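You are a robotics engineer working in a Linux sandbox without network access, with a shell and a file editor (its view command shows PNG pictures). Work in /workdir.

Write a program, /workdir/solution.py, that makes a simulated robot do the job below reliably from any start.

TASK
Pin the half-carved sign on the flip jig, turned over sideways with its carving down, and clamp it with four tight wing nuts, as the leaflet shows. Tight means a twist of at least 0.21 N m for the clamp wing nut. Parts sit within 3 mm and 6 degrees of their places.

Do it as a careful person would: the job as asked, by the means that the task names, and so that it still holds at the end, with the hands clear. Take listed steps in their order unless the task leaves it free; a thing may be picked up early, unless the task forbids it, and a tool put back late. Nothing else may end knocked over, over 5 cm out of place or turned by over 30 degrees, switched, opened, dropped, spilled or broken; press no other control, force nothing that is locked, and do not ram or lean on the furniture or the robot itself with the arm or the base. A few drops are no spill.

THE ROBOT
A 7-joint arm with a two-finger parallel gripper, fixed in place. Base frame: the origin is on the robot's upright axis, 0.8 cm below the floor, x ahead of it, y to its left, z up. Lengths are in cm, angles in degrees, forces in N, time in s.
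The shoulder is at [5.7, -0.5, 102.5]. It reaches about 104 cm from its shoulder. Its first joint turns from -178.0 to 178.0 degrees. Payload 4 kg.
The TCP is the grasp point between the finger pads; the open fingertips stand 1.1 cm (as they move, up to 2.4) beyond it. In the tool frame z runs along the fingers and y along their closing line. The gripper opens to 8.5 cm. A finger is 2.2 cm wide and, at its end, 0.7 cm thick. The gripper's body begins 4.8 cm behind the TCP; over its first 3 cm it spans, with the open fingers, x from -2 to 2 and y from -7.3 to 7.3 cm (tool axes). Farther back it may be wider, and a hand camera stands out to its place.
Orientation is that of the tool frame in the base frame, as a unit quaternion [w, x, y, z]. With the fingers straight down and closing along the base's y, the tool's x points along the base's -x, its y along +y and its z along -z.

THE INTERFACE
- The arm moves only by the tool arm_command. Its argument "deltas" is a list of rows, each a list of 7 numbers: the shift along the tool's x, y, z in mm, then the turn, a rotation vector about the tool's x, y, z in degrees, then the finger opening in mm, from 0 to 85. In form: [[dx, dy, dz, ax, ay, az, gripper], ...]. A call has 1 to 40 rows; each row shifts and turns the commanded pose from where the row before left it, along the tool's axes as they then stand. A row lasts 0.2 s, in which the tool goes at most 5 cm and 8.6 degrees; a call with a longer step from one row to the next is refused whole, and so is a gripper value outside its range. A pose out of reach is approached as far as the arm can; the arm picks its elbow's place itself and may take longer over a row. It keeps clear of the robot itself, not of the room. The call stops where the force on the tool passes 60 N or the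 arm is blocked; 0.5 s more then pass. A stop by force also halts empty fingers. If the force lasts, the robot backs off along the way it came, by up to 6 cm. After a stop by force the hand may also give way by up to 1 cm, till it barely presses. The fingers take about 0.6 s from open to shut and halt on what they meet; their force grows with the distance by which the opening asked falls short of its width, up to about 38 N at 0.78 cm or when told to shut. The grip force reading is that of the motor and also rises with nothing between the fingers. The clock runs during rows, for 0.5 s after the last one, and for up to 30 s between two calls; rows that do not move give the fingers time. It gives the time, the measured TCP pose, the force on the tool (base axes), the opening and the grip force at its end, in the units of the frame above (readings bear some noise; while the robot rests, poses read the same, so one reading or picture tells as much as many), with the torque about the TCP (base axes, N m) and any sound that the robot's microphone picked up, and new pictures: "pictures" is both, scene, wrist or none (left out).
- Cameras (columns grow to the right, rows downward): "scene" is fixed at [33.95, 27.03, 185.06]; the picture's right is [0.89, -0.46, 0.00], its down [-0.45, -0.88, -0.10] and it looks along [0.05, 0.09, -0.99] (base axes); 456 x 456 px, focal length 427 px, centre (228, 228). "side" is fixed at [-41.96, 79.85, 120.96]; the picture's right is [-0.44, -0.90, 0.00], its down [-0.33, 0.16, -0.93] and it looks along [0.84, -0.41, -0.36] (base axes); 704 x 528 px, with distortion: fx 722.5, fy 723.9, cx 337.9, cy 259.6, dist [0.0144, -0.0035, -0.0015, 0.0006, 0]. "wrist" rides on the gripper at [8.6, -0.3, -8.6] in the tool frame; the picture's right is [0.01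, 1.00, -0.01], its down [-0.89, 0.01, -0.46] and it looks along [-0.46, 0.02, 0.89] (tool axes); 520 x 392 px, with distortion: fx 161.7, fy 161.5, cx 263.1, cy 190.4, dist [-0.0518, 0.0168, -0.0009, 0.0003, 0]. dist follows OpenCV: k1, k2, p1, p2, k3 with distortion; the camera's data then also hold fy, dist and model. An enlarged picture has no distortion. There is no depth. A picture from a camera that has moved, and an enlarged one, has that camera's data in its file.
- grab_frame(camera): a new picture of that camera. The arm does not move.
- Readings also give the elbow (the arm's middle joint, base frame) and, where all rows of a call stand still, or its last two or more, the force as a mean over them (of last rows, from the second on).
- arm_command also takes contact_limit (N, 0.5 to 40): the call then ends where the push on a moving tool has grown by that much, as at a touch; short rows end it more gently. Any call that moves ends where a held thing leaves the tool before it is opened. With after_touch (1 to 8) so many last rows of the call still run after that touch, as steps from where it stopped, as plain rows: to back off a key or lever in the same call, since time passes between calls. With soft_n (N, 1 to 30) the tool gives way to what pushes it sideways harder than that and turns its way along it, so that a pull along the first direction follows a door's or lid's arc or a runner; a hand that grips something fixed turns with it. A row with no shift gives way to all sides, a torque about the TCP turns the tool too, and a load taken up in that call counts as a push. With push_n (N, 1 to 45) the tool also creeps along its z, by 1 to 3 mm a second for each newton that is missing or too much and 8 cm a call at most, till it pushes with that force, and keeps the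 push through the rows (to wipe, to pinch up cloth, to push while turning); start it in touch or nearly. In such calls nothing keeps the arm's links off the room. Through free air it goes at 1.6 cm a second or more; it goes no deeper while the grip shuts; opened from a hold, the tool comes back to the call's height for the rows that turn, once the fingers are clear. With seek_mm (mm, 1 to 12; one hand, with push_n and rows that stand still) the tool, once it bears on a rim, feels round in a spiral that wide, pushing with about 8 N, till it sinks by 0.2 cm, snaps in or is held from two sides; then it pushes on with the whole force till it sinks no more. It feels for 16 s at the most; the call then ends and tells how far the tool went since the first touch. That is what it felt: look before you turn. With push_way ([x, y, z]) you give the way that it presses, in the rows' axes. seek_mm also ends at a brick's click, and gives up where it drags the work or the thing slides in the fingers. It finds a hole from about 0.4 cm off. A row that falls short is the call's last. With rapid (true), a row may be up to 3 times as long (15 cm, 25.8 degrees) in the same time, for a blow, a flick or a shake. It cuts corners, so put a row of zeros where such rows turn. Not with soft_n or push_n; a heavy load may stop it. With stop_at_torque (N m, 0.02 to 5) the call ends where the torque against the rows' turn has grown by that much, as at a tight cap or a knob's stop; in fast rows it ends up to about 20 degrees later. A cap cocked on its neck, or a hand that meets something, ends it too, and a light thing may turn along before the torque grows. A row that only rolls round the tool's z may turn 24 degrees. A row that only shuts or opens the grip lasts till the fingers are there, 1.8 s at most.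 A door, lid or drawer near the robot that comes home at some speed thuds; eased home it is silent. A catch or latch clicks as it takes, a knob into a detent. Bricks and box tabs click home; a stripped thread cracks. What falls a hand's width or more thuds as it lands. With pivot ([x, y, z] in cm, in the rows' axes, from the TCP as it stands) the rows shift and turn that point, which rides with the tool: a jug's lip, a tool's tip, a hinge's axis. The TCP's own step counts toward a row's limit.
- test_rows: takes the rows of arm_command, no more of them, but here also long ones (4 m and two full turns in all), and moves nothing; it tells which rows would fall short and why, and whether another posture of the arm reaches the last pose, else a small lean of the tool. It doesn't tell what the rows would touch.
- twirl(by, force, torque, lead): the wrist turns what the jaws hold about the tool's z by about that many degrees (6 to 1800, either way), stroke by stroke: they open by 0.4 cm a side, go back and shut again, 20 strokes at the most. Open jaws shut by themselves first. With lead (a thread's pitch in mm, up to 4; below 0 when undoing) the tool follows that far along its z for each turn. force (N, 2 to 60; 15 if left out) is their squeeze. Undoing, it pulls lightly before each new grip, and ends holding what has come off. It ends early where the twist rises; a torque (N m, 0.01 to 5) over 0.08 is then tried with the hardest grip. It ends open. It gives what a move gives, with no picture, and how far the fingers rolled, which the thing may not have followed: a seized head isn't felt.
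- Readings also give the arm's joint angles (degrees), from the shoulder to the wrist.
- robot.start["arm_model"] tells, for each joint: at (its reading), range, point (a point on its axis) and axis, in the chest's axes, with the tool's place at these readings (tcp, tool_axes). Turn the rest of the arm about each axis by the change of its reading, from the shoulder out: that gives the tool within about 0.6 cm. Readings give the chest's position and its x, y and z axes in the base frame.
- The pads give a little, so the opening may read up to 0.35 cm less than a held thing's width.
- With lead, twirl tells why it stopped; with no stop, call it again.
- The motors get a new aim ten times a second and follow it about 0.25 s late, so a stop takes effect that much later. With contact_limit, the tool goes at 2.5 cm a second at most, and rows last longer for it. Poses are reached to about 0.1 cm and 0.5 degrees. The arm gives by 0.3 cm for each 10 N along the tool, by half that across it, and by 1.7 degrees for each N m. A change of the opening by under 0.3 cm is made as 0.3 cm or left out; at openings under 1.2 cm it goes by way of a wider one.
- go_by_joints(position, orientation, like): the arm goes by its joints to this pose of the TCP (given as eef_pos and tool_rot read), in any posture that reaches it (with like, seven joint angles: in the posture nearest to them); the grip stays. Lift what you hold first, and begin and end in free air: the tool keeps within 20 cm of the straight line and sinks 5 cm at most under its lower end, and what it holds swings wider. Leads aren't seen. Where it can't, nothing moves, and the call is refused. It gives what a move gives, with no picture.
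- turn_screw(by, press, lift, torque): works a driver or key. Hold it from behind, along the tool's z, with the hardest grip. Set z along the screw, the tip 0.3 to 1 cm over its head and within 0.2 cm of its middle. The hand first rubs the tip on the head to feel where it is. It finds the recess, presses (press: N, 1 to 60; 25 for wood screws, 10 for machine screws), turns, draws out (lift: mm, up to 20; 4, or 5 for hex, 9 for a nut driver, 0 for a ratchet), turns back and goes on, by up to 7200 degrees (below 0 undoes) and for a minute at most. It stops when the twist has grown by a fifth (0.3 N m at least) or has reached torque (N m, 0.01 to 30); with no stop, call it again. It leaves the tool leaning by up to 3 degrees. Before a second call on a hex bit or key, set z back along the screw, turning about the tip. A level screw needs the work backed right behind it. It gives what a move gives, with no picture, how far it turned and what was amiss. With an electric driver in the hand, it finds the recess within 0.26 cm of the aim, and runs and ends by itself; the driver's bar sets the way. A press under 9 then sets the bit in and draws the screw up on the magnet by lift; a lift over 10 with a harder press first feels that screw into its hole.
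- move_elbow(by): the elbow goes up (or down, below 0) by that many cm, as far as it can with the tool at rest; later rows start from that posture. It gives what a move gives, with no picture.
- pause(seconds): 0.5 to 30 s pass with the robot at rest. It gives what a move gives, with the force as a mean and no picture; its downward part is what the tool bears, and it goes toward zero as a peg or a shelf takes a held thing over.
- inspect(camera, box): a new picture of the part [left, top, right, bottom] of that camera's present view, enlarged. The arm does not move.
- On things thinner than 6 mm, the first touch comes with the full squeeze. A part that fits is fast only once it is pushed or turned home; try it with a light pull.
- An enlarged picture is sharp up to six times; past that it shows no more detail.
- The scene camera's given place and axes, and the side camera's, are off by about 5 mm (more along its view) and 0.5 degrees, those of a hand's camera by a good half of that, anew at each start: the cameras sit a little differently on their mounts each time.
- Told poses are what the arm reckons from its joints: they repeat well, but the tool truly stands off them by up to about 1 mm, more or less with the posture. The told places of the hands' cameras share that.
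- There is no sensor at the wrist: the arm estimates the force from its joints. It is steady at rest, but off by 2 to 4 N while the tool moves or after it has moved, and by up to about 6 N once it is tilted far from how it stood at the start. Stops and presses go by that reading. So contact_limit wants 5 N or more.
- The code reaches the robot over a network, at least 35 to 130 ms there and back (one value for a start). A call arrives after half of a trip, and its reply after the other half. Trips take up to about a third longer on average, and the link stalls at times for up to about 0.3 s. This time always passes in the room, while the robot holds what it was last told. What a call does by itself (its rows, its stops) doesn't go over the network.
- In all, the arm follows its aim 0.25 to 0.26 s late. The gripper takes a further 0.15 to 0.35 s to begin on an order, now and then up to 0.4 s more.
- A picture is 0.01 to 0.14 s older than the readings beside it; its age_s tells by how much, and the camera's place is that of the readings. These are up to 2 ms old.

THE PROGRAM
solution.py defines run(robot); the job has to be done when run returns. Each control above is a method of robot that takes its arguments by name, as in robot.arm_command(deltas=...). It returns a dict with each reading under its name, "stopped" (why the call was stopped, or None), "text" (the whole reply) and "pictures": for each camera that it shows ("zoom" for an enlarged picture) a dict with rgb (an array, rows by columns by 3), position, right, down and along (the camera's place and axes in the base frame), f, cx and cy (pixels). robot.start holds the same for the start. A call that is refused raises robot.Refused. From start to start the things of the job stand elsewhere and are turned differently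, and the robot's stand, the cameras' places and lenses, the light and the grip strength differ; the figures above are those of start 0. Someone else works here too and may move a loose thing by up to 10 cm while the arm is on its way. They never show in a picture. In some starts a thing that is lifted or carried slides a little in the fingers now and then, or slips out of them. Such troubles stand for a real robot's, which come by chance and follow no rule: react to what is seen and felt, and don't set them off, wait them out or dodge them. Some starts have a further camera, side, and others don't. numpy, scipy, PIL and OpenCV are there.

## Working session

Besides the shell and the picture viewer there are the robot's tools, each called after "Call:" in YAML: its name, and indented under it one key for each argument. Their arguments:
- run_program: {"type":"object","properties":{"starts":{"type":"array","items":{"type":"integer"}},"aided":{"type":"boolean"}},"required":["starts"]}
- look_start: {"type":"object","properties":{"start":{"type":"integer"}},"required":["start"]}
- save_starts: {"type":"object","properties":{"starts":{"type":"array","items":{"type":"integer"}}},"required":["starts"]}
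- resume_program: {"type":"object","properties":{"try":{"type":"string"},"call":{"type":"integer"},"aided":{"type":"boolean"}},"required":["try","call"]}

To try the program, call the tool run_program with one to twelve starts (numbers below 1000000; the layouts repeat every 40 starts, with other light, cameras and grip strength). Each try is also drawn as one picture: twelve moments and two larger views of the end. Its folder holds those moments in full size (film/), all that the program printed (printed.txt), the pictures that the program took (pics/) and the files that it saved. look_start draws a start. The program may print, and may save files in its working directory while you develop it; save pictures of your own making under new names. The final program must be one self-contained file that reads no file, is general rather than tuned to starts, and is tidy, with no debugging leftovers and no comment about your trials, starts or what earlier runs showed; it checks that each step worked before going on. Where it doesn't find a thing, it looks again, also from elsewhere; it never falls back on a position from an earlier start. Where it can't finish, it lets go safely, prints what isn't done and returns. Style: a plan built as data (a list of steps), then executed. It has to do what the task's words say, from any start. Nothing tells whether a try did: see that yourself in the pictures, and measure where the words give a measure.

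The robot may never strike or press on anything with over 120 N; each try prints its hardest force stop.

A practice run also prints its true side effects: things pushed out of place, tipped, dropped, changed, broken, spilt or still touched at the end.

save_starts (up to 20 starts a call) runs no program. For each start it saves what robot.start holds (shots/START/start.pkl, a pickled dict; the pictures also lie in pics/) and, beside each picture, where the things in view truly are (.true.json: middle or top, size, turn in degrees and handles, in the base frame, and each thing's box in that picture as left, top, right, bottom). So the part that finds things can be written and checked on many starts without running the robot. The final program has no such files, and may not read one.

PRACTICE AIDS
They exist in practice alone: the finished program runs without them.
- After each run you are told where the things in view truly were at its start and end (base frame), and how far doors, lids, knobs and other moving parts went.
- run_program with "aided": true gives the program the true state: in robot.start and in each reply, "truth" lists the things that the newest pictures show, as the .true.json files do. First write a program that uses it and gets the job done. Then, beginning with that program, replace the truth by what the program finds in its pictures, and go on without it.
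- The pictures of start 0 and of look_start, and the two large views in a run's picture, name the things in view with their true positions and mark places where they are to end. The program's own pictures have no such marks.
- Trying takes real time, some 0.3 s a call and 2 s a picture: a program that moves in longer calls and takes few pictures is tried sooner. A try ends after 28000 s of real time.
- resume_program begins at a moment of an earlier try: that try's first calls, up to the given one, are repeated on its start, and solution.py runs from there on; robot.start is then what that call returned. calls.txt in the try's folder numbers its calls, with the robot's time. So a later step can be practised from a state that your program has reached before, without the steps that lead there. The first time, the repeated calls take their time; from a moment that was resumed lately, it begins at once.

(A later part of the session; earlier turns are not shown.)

Call:
run_program:
  starts: [33,75,13]
  aided: true

```text
start 33: the program crashed; ended at 150 s after 70 calls; force stops 0; side effects: none; picture: runs/047_start33/film.png
truly, at the start (base frame, cm): flip jig middle [35.6, 53.7, 78.8], turned 149.0 degrees; half-carved sign middle [8.4, 67.2, 80.6], turned 159.0 degrees; dowel pin middle [51.0, 26.2, 77.0], turned 86.0 degrees; dowel pin middle [60.3, 23.5, 77.0], turned -169.0 degrees; toe clamp middle [52.5, 41.6, 77.2], turned -123.0 degrees; toe clamp middle [66.1, 28.7, 77.2], turned 167.0 degrees; toe clamp middle [57.7, 44.8, 77.2], turned 57.0 degrees; toe clamp middle [61.6, 32.9, 77.2], turned 145.0 degrees; clamp wing nut middle [47.6, 26.9, 76.8], turned -26.0 degrees; clamp wing nut middle [50.3, 36.5, 76.8], turned -71.0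 degrees; clamp wing nut middle [74.7, 40.5, 75.0], turned 152.0 degrees; clamp wing nut middle [63.6, 24.1, 76.8], turned 94.0 degrees; clamp board middle [58.8, 35.8, 75.2], turned -16.0 degrees
truly, at the end (base frame, cm): flip jig middle [35.6, 53.7, 78.8], turned 149.0 degrees; half-carved sign middle [8.4, 67.2, 80.6], turned 159.0 degrees; dowel pin middle [51.0, 26.2, 77.0], turned 86.0 degrees; dowel pin middle [60.3, 23.5, 77.0], turned -169.0 degrees; toe clamp middle [52.5, 41.6, 77.2], turned -123.0 degrees; toe clamp middle [66.1, 28.7, 77.2], turned 167.0 degrees; toe clamp middle [57.7, 44.8, 77.2], turned 57.0 degrees; toe clamp middle [61.6, 32.9, 77.2], turned 145.0 degrees; clamp wing nut middle [47.6, 26.9, 76.8], turned -26.0 degrees; clamp wing nut middle [50.3, 36.5, 76.8], turned -71.0 degrees; clamp wing nut middle [74.7, 40.5, 75.0], turned 152.0 degrees; clamp wing nut middle [63.6, 24.1, 76.8], turned 94.0 degrees
Traceback (most recent call last):
  File "solution.py", line 2418, in run
    b.search('nut',b.find_loose,NUT); r.note('# ELSE looks',r.n-n)
    ~~~~~~~~^^^^^^^^^^^^^^^^^^^^^^^^
  File "solution.py", line 970, in search
    for chart in self.charts():
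                 ~~~~~~~~~~~^^
  File "solution.py", line 2406, in _nocharts
    for c in _charts(s):
             ~~~~~~~^^^
  File "solution.py", line 964, in charts
    arm.travel(hand_down(foot + height * Z, azimuth + roll), self.level + 26)
    ~~~~~~~~~~^^^^^^^^^^^^^^^^^^^^^^^^^^^^^^^^^^^^^^^^^^^^^^^^^^^^^^^^^^^^^^^
  File "solution.py", line 862, in travel
    self.swing_to(self.raised(goal, height))
    ~~~~~~~~~~~~~^^^^^^^^^^^^^^^^^^^^^^^^^^^
  File "solution.py", line 841, in swing_to
    return self.move(goal)
           ~~~~~~~~~^^^^^^
  File "solution.py", line 763, in move
    raise Trouble("the arm fell short of a pose")
<run_path>.Trouble: the arm fell short of a pose

start 75: the program crashed; ended at 149 s after 69 calls; force stops 0; side effects: none; picture: runs/047_start75/film.png
truly, at the start (base frame, cm): flip jig middle [53.3, 32.7, 77.9], turned -137.0 degrees; half-carved sign middle [31.7, 48.0, 79.8], turned -68.0 degrees; dowel pin middle [56.7, 4.2, 76.3], turned -55.0 degrees; dowel pin middle [62.2, -2.5, 76.3], turned 147.0 degrees; toe clamp middle [68.1, 10.3, 76.5], turned -152.0 degrees; toe clamp middle [77.5, 3.7, 76.5], turned 113.0 degrees; toe clamp middle [75.1, 23.0, 75.0], turned 132.0 degrees; toe clamp middle [63.0, -6.5, 76.5], turned 172.0 degrees; clamp wing nut middle [51.0, 4.7, 75.1], turned 153.0 degrees; clamp wing nut middle [63.4, 8.9, 76.2], turned 63.0 degrees; clamp wing nut middle [76.9, 10.2, 76.2], turned 98.0 degrees; clamp wing nut middle [71.5, 5.3, 76.2], turned 141.0 degrees; batten board middle [30.4, 49.1, 76.6], turned -21.0 degrees
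truly, at the end (base frame, cm): flip jig middle [53.3, 32.7, 77.9], turned -137.0 degrees; half-carved sign middle [31.7, 48.0, 79.8], turned -68.0 degrees; dowel pin middle [56.7, 4.2, 76.3], turned -55.0 degrees; dowel pin middle [62.2, -2.5, 76.3], turned 147.0 degrees; toe clamp middle [68.1, 10.3, 76.5], turned -152.0 degrees; toe clamp middle [77.5, 3.7, 76.5], turned 113.0 degrees; toe clamp middle [75.1, 23.0, 75.0], turned 132.0 degrees; toe clamp middle [63.0, -6.5, 76.5], turned 172.0 degrees; clamp wing nut middle [51.0, 4.7, 75.1], turned 153.0 degrees; clamp wing nut middle [63.4, 8.9, 76.2], turned 63.0 degrees; clamp wing nut middle [76.9, 10.2, 76.2], turned 98.0 degrees; clamp wing nut middle [71.5, 5.3, 76.2], turned 141.0 degrees
Traceback (most recent call last):
  File "solution.py", line 2418, in run
    b.search('nut',b.find_loose,NUT); r.note('# ELSE looks',r.n-n)
    ~~~~~~~~^^^^^^^^^^^^^^^^^^^^^^^^
  File "solution.py", line 970, in search
    for chart in self.charts():
                 ~~~~~~~~~~~^^
  File "solution.py", line 2406, in _nocharts
    for c in _charts(s):
             ~~~~~~~^^^
  File "solution.py", line 964, in charts
    arm.travel(hand_down(foot + height * Z, azimuth + roll), self.level + 26)
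    ~~~~~~~~~~^^^^^^^^^^^^^^^^^^^^^^^^^^^^^^^^^^^^^^^^^^^^^^^^^^^^^^^^^^^^^^^
  File "solution.py", line 862, in travel
    self.swing_to(self.raised(goal, height))
    ~~~~~~~~~~~~~^^^^^^^^^^^^^^^^^^^^^^^^^^^
  File "solution.py", line 841, in swing_to
    return self.move(goal)
           ~~~~~~~~~^^^^^^
  File "solution.py", line 763, in move
    raise Trouble("the arm fell short of a pose")
<run_path>.Trouble: the arm fell short of a pose

start 13: the program ran to its end; ended at 153 s after 83 calls; force stops 0; side effects: none; picture: runs/047_start13/film.png
truly, at the start (base frame, cm): flip jig middle [35.6, 36.2, 77.4], turned -44.0 degrees; half-carved sign middle [25.1, 58.6, 79.4], turned 12.0 degrees; dowel pin middle [43.7, 19.2, 75.7], turned -58.0 degrees; dowel pin middle [49.7, 12.4, 75.7], turned -10.0 degrees; toe clamp middle [53.0, 30.6, 75.9], turned -134.0 degrees; toe clamp middle [60.6, 23.4, 75.9], turned 34.0 degrees; toe clamp middle [75.0, 26.5, 74.1], turned 50.0 degrees; toe clamp middle [69.7, 15.1, 74.1], turned 82.0 degrees; clamp wing nut middle [43.4, 22.4, 75.5], turned -13.0 degrees; clamp wing nut middle [50.4, 27.2, 75.5], turned 102.0 degrees; clamp wing nut middle [55.5, 11.0, 75.5], turned -98.0 degrees; clamp wing nut middle [66.1, 26.5, 75.5], turned 72.0 degrees; clamp board middle [54.6, 22.8, 74.0], turned -48.0 degrees; leaflet middle [64.7, 56.5, 86.4], turned -63.0 degrees
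truly, at the end (base frame, cm): flip jig middle [35.6, 36.2, 77.4], turned -44.0 degrees; half-carved sign middle [25.1, 58.6, 79.4], turned 12.0 degrees; dowel pin middle [43.7, 19.2, 75.7], turned -58.0 degrees; dowel pin middle [49.7, 12.4, 75.7], turned -10.0 degrees; toe clamp middle [53.0, 30.6, 75.9], turned -134.0 degrees; toe clamp middle [60.6, 23.4, 75.9], turned 34.0 degrees; toe clamp middle [75.0, 26.5, 74.1], turned 50.0 degrees; toe clamp middle [69.7, 15.1, 74.1], turned 82.0 degrees; clamp wing nut middle [43.4, 22.4, 75.5], turned -13.0 degrees; clamp wing nut middle [50.4, 27.2, 75.5], turned 102.0 degrees; clamp wing nut middle [55.5, 11.0, 75.5], turned -98.0 degrees; clamp wing nut middle [66.1, 26.5, 75.5], turned 72.0 degrees
```

```bash
cd /workdir && ls && ls src src_040 && grep "ELSE\|# chart" runs/047_start*/log.txt | cut -c1-220; diff src/50_bench.py src_040/50_bench.py
```

```text
build.py
core.py
exp
pics
runs
shots
solution.py
src
src_027
src_040
start0
tools
view
src:
00_head.py
10_geometry.py
20_models.py
30_vision.py
40_arm.py
50_bench.py
60_parts.py
65_pins.py
70_sign.py
75_clamps.py
80_nuts.py
90_plan.py

src_040:
00_head.py
10_geometry.py
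20_models.py
30_vision.py
40_arm.py
50_bench.py
60_parts.py
65_pins.py
70_sign.py
75_clamps.py
80_nuts.py
90_plan.py
runs/047_start13/log.txt:[39] # chart
runs/047_start13/log.txt:[40] # ELSE jig jig sc=0.82 tilt=0.0/0 ERR [-0.06  0.07 -0.07] 0 
runs/047_start13/log.txt:[45] # chart
runs/047_start13/log.txt:[46] # ELSE again jig sc=0.82 tilt=0.0/0 ERR [-0.09  0.03 -0.02] 0 
runs/047_start13/log.txt:[51] # chart
runs/047_start13/log.txt:[52] # ELSE board board sc=0.91 tilt=0.0 m=[54.58 22.83 74.01] yaw=131.7 
runs/047_start13/log.txt:[58] # chart
runs/047_start13/log.txt:[58] # ELSE leaflet leaflet sc=0.89 tilt=0.0 m=[63.48 55.84 86.08] yaw=-62.9 [63.1 55.4 85.7]
runs/047_start13/log.txt:[64] # chart
runs/047_start13/log.txt:[65] # ELSE sign sign sc=0.96 tilt=0.0/0 ERR [-0.11 -0.05  0.12] -0 
runs/047_start13/log.txt:[70] # chart
runs/047_start13/log.txt:[83] # ELSE looks 18
runs/047_start13/log.txt:[83] # ELSE clamp sc=0.88 tilt=1.2/0 ERR [-0.08  0.02 -0.05] -179
runs/047_start13/log.txt:[83] # ELSE clamp sc=0.83 tilt=0.7/0 ERR [0.02 0.04 0.03] 0
runs/047_start13/log.txt:[83] # ELSE clamp sc=0.83 tilt=0.7/0 ERR [-0.03  0.14  0.03] -0
runs/047_start13/log.txt:[83] # ELSE clamp sc=0.81 tilt=1.4/0 ERR [-0.12  0.01 -0.04] -180
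runs/047_start13/log.txt:[83] # ELSE nut sc=0.70 tilt=4.2/0 ERR [ 0.02 -0.02  0.01] 180
runs/047_start13/log.txt:[83] # ELSE nut sc=0.68 tilt=0.4/0 ERR [-0.06  0.04  0.01] -0
runs/047_start13/log.txt:[83] # ELSE nut sc=0.67 tilt=1.1/0 ERR [-0.01  0.02  0.01] -180
runs/047_start13/log.txt:[83] # ELSE nut sc=0.63 tilt=1.2/0 ERR [-0.04  0.07  0.02] 0
runs/047_start13/log.txt:[83] # ELSE pin sc=0.70 tilt=0.1/0 ERR [-0.03 -0.   -0.03] -38
runs/047_start13/log.txt:[83] # ELSE pin sc=0.69 tilt=0.1/0 ERR [-0.06 -0.02 -0.03] 10
runs/047_start33/log.txt:[40] # ELSE jig the arm fell short of a pose
runs/047_start33/log.txt:[46] # ELSE again the arm fell short of a pose
runs/047_start33/log.txt:[52] # ELSE board the arm fell short of a pose
runs/047_start33/log.txt:[58] # ELSE leaflet the arm fell short of a pose
runs/047_start33/log.txt:[64] # ELSE sign the arm fell short of a pose
runs/047_start75/log.txt:[39] # ELSE jig the arm fell short of a pose
runs/047_start75/log.txt:[45] # ELSE again the arm fell short of a pose
runs/047_start75/log.txt:[51] # ELSE board the arm fell short of a pose
runs/047_start75/log.txt:[57] # ELSE leaflet the arm fell short of a pose
runs/047_start75/log.txt:[63] # ELSE sign the arm fell short of a pose
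3c3
< SURE = {JIG: 0.6, BOARD: 0.55, SIGN: 0.6, LEAFLET: 0.55, CLAMP: 0.6, NUT: 0.45, PIN: 0.45}
---
> SURE = {JIG: 0.6, BOARD: 0.55, SIGN: 0.6, LEAFLET: 0.45, CLAMP: 0.6, NUT: 0.45, PIN: 0.45}
88c88
<         """Charts of the bench: by the scene camera with the arm aside, then by the hand camera, from far and near."""
---
>         """Charts of the bench: by the scene camera with the arm aside, then by the hand camera."""
90,94c90,94
<         outlooks = [(arm.scene, -55, 31, 28, 0), (arm.wrist, 45, 48, 50, 180)]
<         for camera, azimuth, radius, height, roll in outlooks + [(arm.wrist, way, 51, 28, 0) for way in (10, 40, 70)]:
<             foot = np.array([*(arm.shoulder + radius * toward(azimuth))[:2], self.level])
<             arm.travel(hand_down(foot + height * Z, azimuth + roll), self.level + 26)
<             view = arm.look(camera, foot, 500)
---
>         for camera, azimuth, radius in ((arm.scene, -55, 31), (arm.wrist, 10, 52), (arm.wrist, 40, 50),
>                                         (arm.wrist, 70, 52)):
>             place = np.array([*(arm.shoulder + radius * toward(azimuth))[:2], self.level + 28])
>             arm.travel(hand_down(place, azimuth), place[2] - 2)
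>             view = arm.look(camera, place - 28 * Z, 500)
96c96
<             yield Chart(view, middle, min(80, 1.3 * (view.eye[2] - self.level)), 0.4)
---
>             yield Chart(view, middle, 80 if camera is arm.scene else 45, 0.4)
139c139
<         """The leaflet on its easel: an outline that is filled with busy print."""
---
>         """The leaflet on its easel, by its busy print and its outline."""
141,150c141,144
<         print_work = np.abs(green - cv2.GaussianBlur(green, (0, 0), 2)) * chart.clear_of([self.jig, self.board])
<         busy = cv2.GaussianBlur(print_work, (0, 0), 5)
< 
<         def merit(leaflet):
<             face = busy[chart.shown & ~chart.clear_of([leaflet])]
<             return leaflet.score * min(1.0, np.percentile(face, 25) / 0.035) if len(face) > 2000 else 0.0
< 
<         spots = [chart.view.at_height(spot + offset, self.level + LEAFLET.middle[2])
<                  for spot in islice(chart.peaks(print_work, 8, 20), 3) for offset in box(both(9), both(9), [0])]
<         guesses = [chart.slide(Thing(LEAFLET, standing(spot, heading(spot) - 90 + yaw) @ shift(-LEAFLET.middle)), 10)
---
>         print_work = np.abs(green - cv2.GaussianBlur(green, (0, 0), 2)) * chart.clear_of([self.jig])
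>         spots = [chart.view.at_height(spot, self.level + LEAFLET.middle[2])
>                  for spot in islice(chart.peaks(print_work, 8, 20), 3)]
>         guesses = [Thing(LEAFLET, standing(spot, heading(spot) - 90 + yaw) @ shift(-LEAFLET.middle))
152,154c146,147
<         best = max((fit_around(guess, [chart.view], slack(1, 1, 0, 3), 1.4)
<                     for guess in sorted(guesses, key=merit)[-6:]), key=merit)
<         return best if merit(best) > SURE[LEAFLET] else None
---
>         best = best_of(fit(guess, [chart.view], slack(1, 1, 0, 3), 0.6) for guess in chart.search(guesses, 14, 6))
>         return best if best.score > SURE[LEAFLET] else None
231c224
<                 & chart.clear_of(known) & chart.clear_of_robot())
---
>                 & chart.clear_of(known))
233,242c226,238
<     def metal_spots(self, chart):
<         """The bright, grey spots that have edges in all directions."""
<         gx, gy = (cv2.Sobel(chart.tone, -1, *order, scale=1 / 8) for order in ((1, 0), (0, 1)))
<         damping = 1 + np.sum(gx ** 2 + gy ** 2, axis=2) / 0.15 ** 2
<         xx, xy, yy = (cv2.GaussianBlur(np.sum(a * b, axis=2) / damping, (0, 0), 0.8 / chart.cell)
<                       for a, b in ((gx, gx), (gx, gy), (gy, gy)))
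<         weakest = np.sqrt(np.maximum(xx + yy - np.hypot(xx - yy, 2 * xy), 0))
<         grey = np.clip(1 - np.ptp(cv2.GaussianBlur(chart.tone, (0, 0), 1.5), axis=2) / 0.8, 0.2, 1)
<         metal = weakest * grey * np.exp(chart.tone.min(axis=2))
<         return islice(chart.peaks(metal * self.in_reach(chart), 0.5, 2.5, 0.5), 30)
---
>     def bright_spots(self, chart):
>         """The spots that are brighter than the bench top or the wood round them."""
>         bright, within = chart.tone.min(axis=2), self.in_reach(chart)
>         bare = within & chart.clear_of(self.things())
>         nearest = np.argsort((norm(chart.points - self.board.origin, axis=2) + 1000 * ~bare).ravel())[:5000]
>         bare &= np.abs(bright - np.median(bright.ravel()[nearest])) < 0.3
>         total, weight = (cv2.GaussianBlur(layer.astype(np.float32), (0, 0), 15) for layer in (bright * bare, bare))
>         ground = (total + 1e-4) / (weight + 1e-5)
>         for wood in (self.board, self.jig, self.stand):
>             face = cv2.erode((chart.shown & ~chart.clear_of([wood])).astype(np.uint8), np.ones((7, 7))) > 0
>             if face.any():
>                 ground[face] = np.percentile(bright[face], 65) + 0.1
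>         return islice(chart.peaks(np.clip(bright - ground, 0, 0.5) * within, 0.8, 2, 0.03), 40)
292c288
<         add(self.find_parts(chart, self.metal_spots(chart), (CLAMP, NUT)))
---
>         add(self.find_parts(chart, self.bright_spots(chart), (CLAMP, NUT)))
296c292
<             add(pins + self.find_parts(chart, [*self.odd_spots(chart), *self.metal_spots(chart)], [shape]))
---
>             add(pins + self.find_parts(chart, self.odd_spots(chart), [shape]))
```

```bash
cd /workdir && cat src/50_bench.py && cat exp/t_else.py && cat build.py
```

```text
# ---------------------------------------------------------------- finding things

SURE = {JIG: 0.6, BOARD: 0.55, SIGN: 0.6, LEAFLET: 0.55, CLAMP: 0.6, NUT: 0.45, PIN: 0.45}

COUNT = {PIN: len(HOLES), CLAMP: len(STUDS), NUT: len(STUDS)}

USUAL_LIES = {
    CLAMP: [turn(Z, yaw) for yaw in range(0, 360, 8)],
    NUT: [turn(Z, yaw) for yaw in range(0, 180, 15)],
    PIN: []}
ODD_LIES = {
    CLAMP: [turn(Z, yaw) @ turn(X, pitch) @ turn(Y, roll) for yaw in range(0, 360, 8) for pitch, roll in
            ((0, 90), (0, -90), (0, 180), (22, 0), (-22, 0), (0, 40), (0, -40), (0, 135), (0, -135))],
    NUT: [turn(Z, yaw) @ turn(X, tilt) @ turn(Z, spin) for spin in range(0, 180, 30)
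          for tilt in (30, 62, 85, 127, 153, 180) for yaw in range(0, 360 if tilt < 180 else 30, 15)],
    PIN: [turn(Z, yaw) @ turn(X, 90) for yaw in range(0, 180, 6)]}


class Bench:
    """What is known of the things on the bench.

    Loose parts lie about, fitted ones are on the jig, and the held one has its pose in the tool frame.
    """

    def __init__(self, arm):
        self.arm = arm
        self.level, self.scale = arm.foot, None
        self.jig = self.board = self.leaflet = self.sign = self.stand = self.held = self.first_view = None
        self.loose, self.fitted = [], {}
        self.refuted, self.used_spots, self.used_turns = [], [], []

    @property
    def safe_height(self):
        return self.level + 16.5

    def things(self, but=None):
        known = [self.jig, self.board, self.leaflet, self.stand, self.sign, *self.loose, *self.fitted.values()]
        return [thing for thing in known if thing and thing is not but]

    def assembly(self, without=()):
        """The jig with the sign and the clamps that are on it, as one thing."""
        things = [thing for thing in (self.jig, *self.fitted.values())
                  if thing.shape in (JIG, SIGN, CLAMP) and thing not in without]
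        solids = [self.jig.to_own(thing.to_base(solid)) for thing in things for solid in thing.shape.solids]
        return Thing(Shape(solids, step=0.5) if len(things) > 1 else JIG, self.jig.pose, self.scale)

    def move_jig(self, seen):
        """Take the jig, with all that is on it, to stand where it was seen."""
        change = standing([*seen.origin[:2], self.jig.origin[2]], heading(seen.pose[:3, 0])) @ inv(self.jig.pose)
        for thing in (self.jig, *self.fitted.values()):
            thing.pose = change @ thing.pose

    def carriers(self):
        return [thing for thing in self.things() if thing.shape in (JIG, BOARD, SIGN)]

    def ground(self, spot):
        """The height of what a part would lie on at this spot."""
        column = np.array([(*spot[:2], self.level + z) for z in np.arange(0, 8, 0.04)])
        return max(column[carrier.distance(column) < 0.02, 2].max(initial=self.level) for carrier in self.carriers())

    def is_outside(self, part):
        """Whether a part stays out of the wood, but for a pin in its hole."""
        depth = -min(carrier.distance(part.corners).min() for carrier in self.carriers())
        return depth < 0.55 or part.shape is PIN and part.tilt < 30

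    def settled(self, part, view):
        """The part, shifted along the line of sight to each height at which it could be lying."""
        grounds = {self.ground(part.middle + 3 * toward(angle)) for angle in range(0, 360, 90)} | {self.level}
        lowest = part.corners[:, 2].min()
        foot = part.corners[part.corners[:, 2] < lowest + 0.2].mean(axis=0)
        for ground in grounds:
            way = view.at_height(part.middle, ground + part.middle[2] - lowest) - part.middle
            if any(self.ground(foot + way + 0.4 * toward(angle)) == ground for angle in range(0, 360, 90)):
                yield part.at(shift(way) @ part.pose)

    def clearance(self, body, but=None, enough=2.0):
        """The distance of a body from the bench top and the things on it."""
        points = body.to_base(np.vstack([body.shape.points, body.shape.corners]))
        least = min(enough, points[:, 2].min() - self.level)
        for thing in self.things(but):
            near = points[norm(points - thing.middle, axis=1) < thing.radius + enough + 2]
            if len(near) and least > -0.5:
                corners = thing.corners
                least = min(least, thing.distance(near).min(), body.distance(corners[::len(corners) // 30 + 1]).min())
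        return least

    def charts(self):
        """Charts of the bench: by the scene camera with the arm aside, then by the hand camera, from far and near."""
        arm = self.arm
        outlooks = [(arm.scene, -55, 31, 28, 0), (arm.wrist, 45, 48, 50, 180)]
        for camera, azimuth, radius, height, roll in outlooks + [(arm.wrist, way, 51, 28, 0) for way in (10, 40, 70)]:
            foot = np.array([*(arm.shoulder + radius * toward(azimuth))[:2], self.level])
            arm.travel(hand_down(foot + height * Z, azimuth + roll), self.level + 26)
            view = arm.look(camera, foot, 500)
            middle = view.at_height(view.eye + view.pose[:3, 2], self.level)
            yield Chart(view, middle, min(80, 1.3 * (view.eye[2] - self.level)), 0.4)

    def search(self, name, finder, *arguments):
        for chart in self.charts():
            found = finder(chart, *arguments)
            if found:
                return found
        self.refuted = []
        raise Trouble(f"{name} is not to be seen")

    def find_wooden(self, chart, shape, heights, known, attitudes=(np.eye(4),)):
        """A wooden thing, wherever the chart shows warm colours apart from the known things."""
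        view, clear = chart.view, chart.clear_of(known)
        scales, size = ([self.scale], 0.0) if self.scale else ([0.94, 1.0, 1.06], 0.03)
        warmth = np.maximum(chart.tone[..., 0] - chart.tone[..., 2] + 0.5, 0) * clear
        guesses = [Thing(shape, standing(view.at_height(spot, self.level + height), yaw) @ attitude, scale)
                   for spot in islice(chart.peaks(warmth, 4, 12), 5) for yaw in range(0, 180, 5)
                   for height, scale, attitude in product(heights, scales, attitudes)]
        room = slack(1, 0.3 if shape is SIGN else 0, 0, 3, size)
        found = [fit(guess, [view], room, 0.6) for guess in chart.search(guesses, 8, 10)
                 if all(norm((guess.origin - other.middle)[:2]) > 12 for other in known)]
        if not found:
            return None
        rough = best_of(found)
        close = self.arm.look(view.camera, rough.corners, 2)
        ways = [fit_around(rough.at(rough.pose @ turn(Z, yaw) @ attitude), [close], room, 1)
                for yaw in (0, 90, 180, 270) for attitude in attitudes]
        best = best_of(ways)
        if shape is SIGN:
            best = max(ways, key=lambda sign: rate(sign, [close], SIGN.drawn))
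        if shape is JIG:
            best = max((best, best.at(best.pose @ turn(Z, 180))), key=lambda jig: redness(close, jig.to_base(ARROWS)))
        return best if rate(best, [close]) > SURE[shape] else None

    def find_again(self, chart, thing):
        """A large thing that may have been shifted since it was last seen."""
        room = slack(1, 0, 0, 3)
        guesses = [thing.at(thing.pose @ turn(Z, yaw)) for yaw in range(-60, 61, 4)]
        rough = best_of(fit(guess, [chart.view], room, 0.6) for guess in [thing, *chart.search(guesses, 13, 6)])
        found = fit_around(rough, [self.arm.look(chart.view.camera, rough.corners, 2)], room, 1)
        return found if found.score > SURE[BOARD] else None

    def find_leaflet(self, chart):
        """The leaflet on its easel: an outline that is filled with busy print."""
        green = chart.tone[..., 1]
        print_work = np.abs(green - cv2.GaussianBlur(green, (0, 0), 2)) * chart.clear_of([self.jig, self.board])
        busy = cv2.GaussianBlur(print_work, (0, 0), 5)

        def merit(leaflet):
            face = busy[chart.shown & ~chart.clear_of([leaflet])]
            return leaflet.score * min(1.0, np.percentile(face, 25) / 0.035) if len(face) > 2000 else 0.0

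        spots = [chart.view.at_height(spot + offset, self.level + LEAFLET.middle[2])
                 for spot in islice(chart.peaks(print_work, 8, 20), 3) for offset in box(both(9), both(9), [0])]
        guesses = [chart.slide(Thing(LEAFLET, standing(spot, heading(spot) - 90 + yaw) @ shift(-LEAFLET.middle)), 10)
                   for spot in spots for yaw in range(-45, 46, 3)]
        best = max((fit_around(guess, [chart.view], slack(1, 1, 0, 3), 1.4)
                    for guess in sorted(guesses, key=merit)[-6:]), key=merit)
        return best if merit(best) > SURE[LEAFLET] else None

    def calibrate(self):
        """Measure the jig's size and height and the true poses of both cameras, all against each other."""
        arm, wrist, jig, rough = self.arm, self.arm.wrist, self.jig, self.jig.pose
        from_above = arm.look(arm.scene, jig.corners, 2)
        azimuth = heading(jig.origin - arm.shoulder)
        arm.grip(5.0)
        sightings = []
        for roll, out, aside, up in ((0, -2, 0, 17), (-80, 2, 3, 10), (0, 3, 0, 9), (80, -7, -3, 10)):
            place = jig.origin + out * toward(azimuth) + aside * toward(azimuth + 90) + up * Z
            arm.travel(arm.drawn_in(hand_down(place, azimuth + roll)), place[2])
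            view = arm.look(wrist, jig.to_base(box(both(7), both(12), (0, 3))), 1)
            if not sightings:
                guesses = [jig.at(shift(up * Z) @ jig.pose) for up in np.arange(-2.4, 2.5, 0.6)]
                jig = best_of(fit_around(guess, [view], slack(1, 2, 0, 2), 1)
                              for guess in [jig, *Chart(view, jig.origin, 32, 0.25).search(guesses, 7, 3)])
            sightings.append((jig, view))
            if roll == 0:
                pads = Thing(pads_shape(arm.asked_opening + 0.025), arm.pose)
                of_pads = arm.look(wrist, pads.corners, 0.7)
                of_pads.screens = []

        def glance(offset):
            wrist.fix = shift(offset)
            return -of_pads.support(pads, 0.08)[0]

        def try_fix(offset):
            wrist.fix = shift(offset)
            adjust([(pads, of_pads)], {wrist: wrist.doubt}, 0.1)
            return rate(pads, [of_pads]), wrist.fix

        offsets = sorted(product(np.linspace(-1, 1, 11), np.linspace(-1, 1, 21), np.linspace(-2.25, 2.25, 19)),
                         key=glance)
        wrist.fix = max(map(try_fix, offsets[:80]), key=lambda result: result[0])[1]
        views = [view for _, view in sightings]
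        room = slack(1, 1, 0.1, 2, 0.03)
        jig = fit_around(jig, views, room, 1)
        for reach in (0.4, 0.2):
            adjust([(jig, view) for view in views] + [(pads, of_pads)], {jig: room, wrist: wrist.doubt}, reach)
        if min(rate(pads, [of_pads]), *(rate(jig, [view]) for view in views)) < SURE[JIG]:
            raise Trouble("the hand camera's pictures of the jig don't agree")
        self.jig, self.scale = jig.at(swing(jig.pose[:3, 2], Z, jig.origin) @ jig.pose), jig.scale
        self.level = jig.origin[2] - JIG_HEIGHT * jig.scale
        seen = best_of(fit_around(self.jig.at(pose), [from_above], slack(2, 2, 0.3, 2), 3)
                       for pose in (jig.pose, rough))
        arm.scene.fix = inv(from_above.told) @ self.jig.pose @ inv(seen.pose) @ from_above.pose

    def recognise(self, views, spot, shapes, span):
        """The small part that shows at a spot, however it lies."""
        first = views[0]
        chart = Chart(first, spot, span + 6, 0.1)
        sight = spot + np.outer(np.linspace(-4, 4, 25), unit(first.eye - spot))
        room = slack(0.5, 0.5 if len(views) > 1 else 0.03, 8, 10)
        upright = Thing(PIN, shift(spot - PIN.middle), self.scale)
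        found = [fit_standing(pin, views, 0.9) for pin in self.settled(upright, first) if PIN in shapes]
        for lies, keep in ((USUAL_LIES, 4), (ODD_LIES, 18)):
            for shape in shapes:
                guesses = [Thing(shape, shift(spot) @ attitude @ shift(-shape.middle), self.scale)
                           for attitude in lies[shape]]
                found += [(fit_around if shape is PIN else fit)(part, views, room, 0.25)
                          for guess in chart.search(guesses, span, keep * len(views) ** 2)
                          if guess.distance(sight).min() < 0.6 for part in self.settled(guess, first)]
            if len(views) > 1:
                found = sorted(filter(self.is_outside, found), key=lambda part: part.score)
                found += filter(self.is_outside, [fit_around(part, views, room, 0.4) for part in found[-4:]])
            found = [part for part in found if part.score > SURE[part.shape] and has_ends(part, views)]
            if any(map(plain, found)):
                break
        return best_of(found) if found else None

    def in_reach(self, chart):
        """The cells of a chart in which loose parts are looked for."""
        way = chart.points - self.arm.shoulder
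        known = [thing for thing in self.things() if thing.shape in (LEAFLET, *COUNT)]
        known += [Thing(PIN, self.jig.place((*stud, STUD_HEIGHT - PIN_LENGTH)), self.scale) for stud in STUDS]
        return ((np.abs(norm(way[..., :2], axis=2) - 64) < 34) & (way[..., 1] > -0.45 * way[..., 0])
                & chart.clear_of(known) & chart.clear_of_robot())

    def metal_spots(self, chart):
        """The bright, grey spots that have edges in all directions."""
        gx, gy = (cv2.Sobel(chart.tone, -1, *order, scale=1 / 8) for order in ((1, 0), (0, 1)))
        damping = 1 + np.sum(gx ** 2 + gy ** 2, axis=2) / 0.15 ** 2
        xx, xy, yy = (cv2.GaussianBlur(np.sum(a * b, axis=2) / damping, (0, 0), 0.8 / chart.cell)
                      for a, b in ((gx, gx), (gx, gy), (gy, gy)))
        weakest = np.sqrt(np.maximum(xx + yy - np.hypot(xx - yy, 2 * xy), 0))
        grey = np.clip(1 - np.ptp(cv2.GaussianBlur(chart.tone, (0, 0), 1.5), axis=2) / 0.8, 0.2, 1)
        metal = weakest * grey * np.exp(chart.tone.min(axis=2))
        return islice(chart.peaks(metal * self.in_reach(chart), 0.5, 2.5, 0.5), 30)

    def odd_spots(self, chart):
        """The small spots that stand out from what is round them, above all those that didn't at first."""
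        odd = norm(chart.tone - cv2.medianBlur(np.uint8(45 * chart.tone + 0.5), 15) / 45, axis=2)
        if self.first_view and chart.view.camera is self.arm.scene:
            change = chart.tone - Chart(self.first_view, chart.middle,
                                        (chart.count + 0.5) * chart.cell, chart.cell).tone
            odd = np.clip(norm(change - cv2.blur(change, (15, 15)), axis=2), odd / 10, odd)
        return islice(chart.peaks(np.minimum(odd, 0.4) * self.in_reach(chart), 0.5, 1.3, 0.015), 40)

    def trust(self, part):
        """A part's score, lessened where as good a sighting has come to nothing before."""
        return part.score - 0.2 * sum(norm((part.middle - other.middle)[:2]) < 2.5 and part.score < other.score + 0.12
                                      for other in self.refuted)

    def find_parts(self, chart, spots, shapes):
        """The parts of these shapes, not known yet, that lie at these spots."""
        known, parts = [thing for thing in self.things() if thing.shape in COUNT], []
        for spot in spots:
            spot = chart.view.at_height(spot, self.ground(spot) + (0.3 if PIN in shapes else 1))
            certain = ([part.shape for part in known]
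                       + [part.shape for part in parts if plain(part) or part.shape is PIN])
            missing = [shape for shape in shapes if certain.count(shape) < COUNT[shape]]
            if missing and all(part.distance(spot[None])[0] > 0.7 for part in parts):
                part = self.recognise([self.arm.look(chart.view.camera, spot, 6.5, self.things())], spot, missing, 3)
                if part and self.trust(part) > SURE[part.shape] and is_apart(part, known + parts):
                    parts.append(part)
        return parts

    def find_standing_pins(self, chart):
        """The pins that stand in the holes of the clamp board."""
        pins = []
        for (x, y), end in product(BOARD_HOLES, (1, -1)):
            pin = Thing(PIN, self.board.place((x, end * y, -BOARD_HOLE_DEPTH)), self.scale)
            pins.append(fit_standing(pin, [self.arm.look(chart.view.camera, pin.middle, 3, self.things())], 0.6))
        return [pin for pin in pins if self.trust(pin) > SURE[PIN]]

    def find_loose(self, chart, wanted):
        """Take stock of the loose parts anew; give those of the wanted shape."""
        def lacks(shape):
            return sum(thing.shape is shape for thing in self.things()) < COUNT[shape]

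        def add(parts):
            for part in sorted(parts, key=self.trust, reverse=True):
                if lacks(part.shape) and is_apart(part, self.loose):
                    self.loose.append(part)

        if chart.view.camera is self.arm.scene:
            self.loose = []
        add(self.find_parts(chart, self.metal_spots(chart), (CLAMP, NUT)))
        pins = self.find_standing_pins(chart) if lacks(PIN) else []
        add(filter(plain, pins))
        for shape in filter(lacks, COUNT):
            add(pins + self.find_parts(chart, [*self.odd_spots(chart), *self.metal_spots(chart)], [shape]))
        self.first_view = self.first_view or chart.view
        DEBUG('found'); CHECK(*self.loose); checkpoint(self, 'found')
        return [part for part in self.loose if part.shape is wanted]


def plain(thing):
    """Whether a thing shows so well that no other reading of the pictures need be tried."""
    return thing.score > SURE[thing.shape] + 0.15


def fit_standing(pin, views, span):
    """A standing pin, fitted to the views. It is rated above all by its top, as its shaft mirrors the ground."""
    def rated(offset):
        found = fit(pin.at(shift(offset) @ pin.pose), views, slack(0.5, 0, 1), 0.2)
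        top = found.to_base(PIN_LENGTH * Z)
        is_hole = all(np.median(view.colours(arc(1, top))) - np.median(view.colours(arc(0.1, top))) > 0.8
                      for view in views)
        found.score = (0.0 if is_hole else
                       (found.score + 2 * rate(found, views, PIN.points[:, 2] > PIN_LENGTH - 0.01)) / 3)
        return found

    steps = np.arange(-span, span + 0.1, 0.3)
    return best_of(map(rated, box(steps, steps, [0])))


def is_apart(part, others):
    """Whether a part, seen from above, has its middle off the others."""
    spots = [np.array([[*part.middle[:2], other.middle[2]]]) for other in others]
    return all(norm(spot - other.middle) > 1.5 and other.distance(spot)[0] > 0 for spot, other in zip(spots, others))


def has_ends(part, views):
    """Whether what was taken for a pin or nut on its side ends where it should, unlike a longer edge."""
    axis = part.pose[:3, 2]
    slide, share = ((PIN_LENGTH + 0.3) * axis, 0.5) if part.shape is PIN else (0.6 * unit(np.cross(axis, Z)), 0.68)
    return part.shape is CLAMP or abs(axis[2]) > 0.7 or all(
        rate(part.at(shift(way * slide) @ part.pose), views) < share * part.score for way in both(part.scale))


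def redness(view, points):
    colours = view.colours(points)
    return (colours[:, 0] - 2 * colours[:, 1] + colours[:, 2]).max()


def survey(bench):
    """Find the jig, measure the cameras on it, and find the boards beside it."""
    bench.jig = bench.search("the jig", bench.find_wooden, JIG, [JIG_HEIGHT], [])
    bench.calibrate()
    bench.board = bench.search("the clamp board", bench.find_wooden, BOARD, [BOARD_HEIGHT * bench.scale], [bench.jig])
    bench.leaflet = bench.search("the leaflet", bench.find_leaflet)
    find_sign(bench)


def find_sign(bench):
    bench.sign = bench.search("the sign", bench.find_wooden, SIGN, [STAND_HEIGHT + SIGN_HALF[2]],
                              [bench.jig, bench.board, bench.leaflet], (np.eye(4), turn(Y, 180)))
    x, y, _ = bench.sign.origin
    bench.stand = Thing(stand_shape(STAND_HEIGHT), standing((x, y, bench.level), heading(bench.leaflet.pose[:3, 0])))


def survey_again(bench):
    """Find the large things anew, and forget where the loose parts were."""
    bench.loose = []
    bench.move_jig(bench.search("the jig", bench.find_again, bench.assembly()))
    bench.board = bench.search("the clamp board", bench.find_again, bench.board)
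    if SIGN not in bench.fitted:
        find_sign(bench)


_charts=Bench.charts
def _nocharts(s):
    for c in _charts(s):
        if c.view.camera is s.arm.wrist:
            SPY[0].note('# chart'); yield c
def run(robot):
    r=Spy(robot); a=Arm(r); b=Bench(a)
    survey(b); next(b.charts()); T=r.T=r.alltruth(); r.tag('truth',T); checkpoint(b,'surveyed')
    Bench.charts=_nocharts
    for name,f,args in (('jig',b.find_wooden,(JIG,[JIG_HEIGHT],[])),('again',b.find_again,(b.assembly(),)),('board',b.find_wooden,(BOARD,[BOARD_HEIGHT*b.scale],[b.jig])),('leaflet',b.find_leaflet,()),
                        ('sign',b.find_wooden,(SIGN,[STAND_HEIGHT+SIGN_HALF[2]],[b.jig,b.board,b.leaflet],(np.eye(4),turn(Y,180))))):
        try: r.note('# ELSE',name,versus(b.search(name,f,*args),T), b.leaflet.middle.round(1) if name=='leaflet' else '')
        except Trouble as e: r.note('# ELSE',name,e)
    n=r.n
    b.search('nut',b.find_loose,NUT); r.note('# ELSE looks',r.n-n)
    for t in b.loose: r.note('# ELSE',versus(t,T))
import glob,sys
sys.path.append('/workdir/tools')
src=''.join(open(f).read() for f in sorted(glob.glob('/workdir/src/*.py')))
open('/workdir/core.py','w').write(src)
extra=''
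if len(sys.argv)==1:
    import re
    src=re.sub(r'(?m)^ *((DEBUG|CHECK|checkpoint|RESUME|report)\(|robot = Spy).*\n','',src)
for f in sys.argv[1:]:
    if ':' in f:
        from rec import records
        run,n=f.split(':'); extra+='STATE='+repr([r[3][1] for r in records(run) if r[1]=='tag' and r[3][0]=='state' and r[0]<=int(n)][-1])+'\n'
    else: extra+=open(f).read()+'\n'
open('/workdir/solution.py','w').write(src.rstrip('\n')+'\n'+('\n\n'+extra if extra else ''))
```

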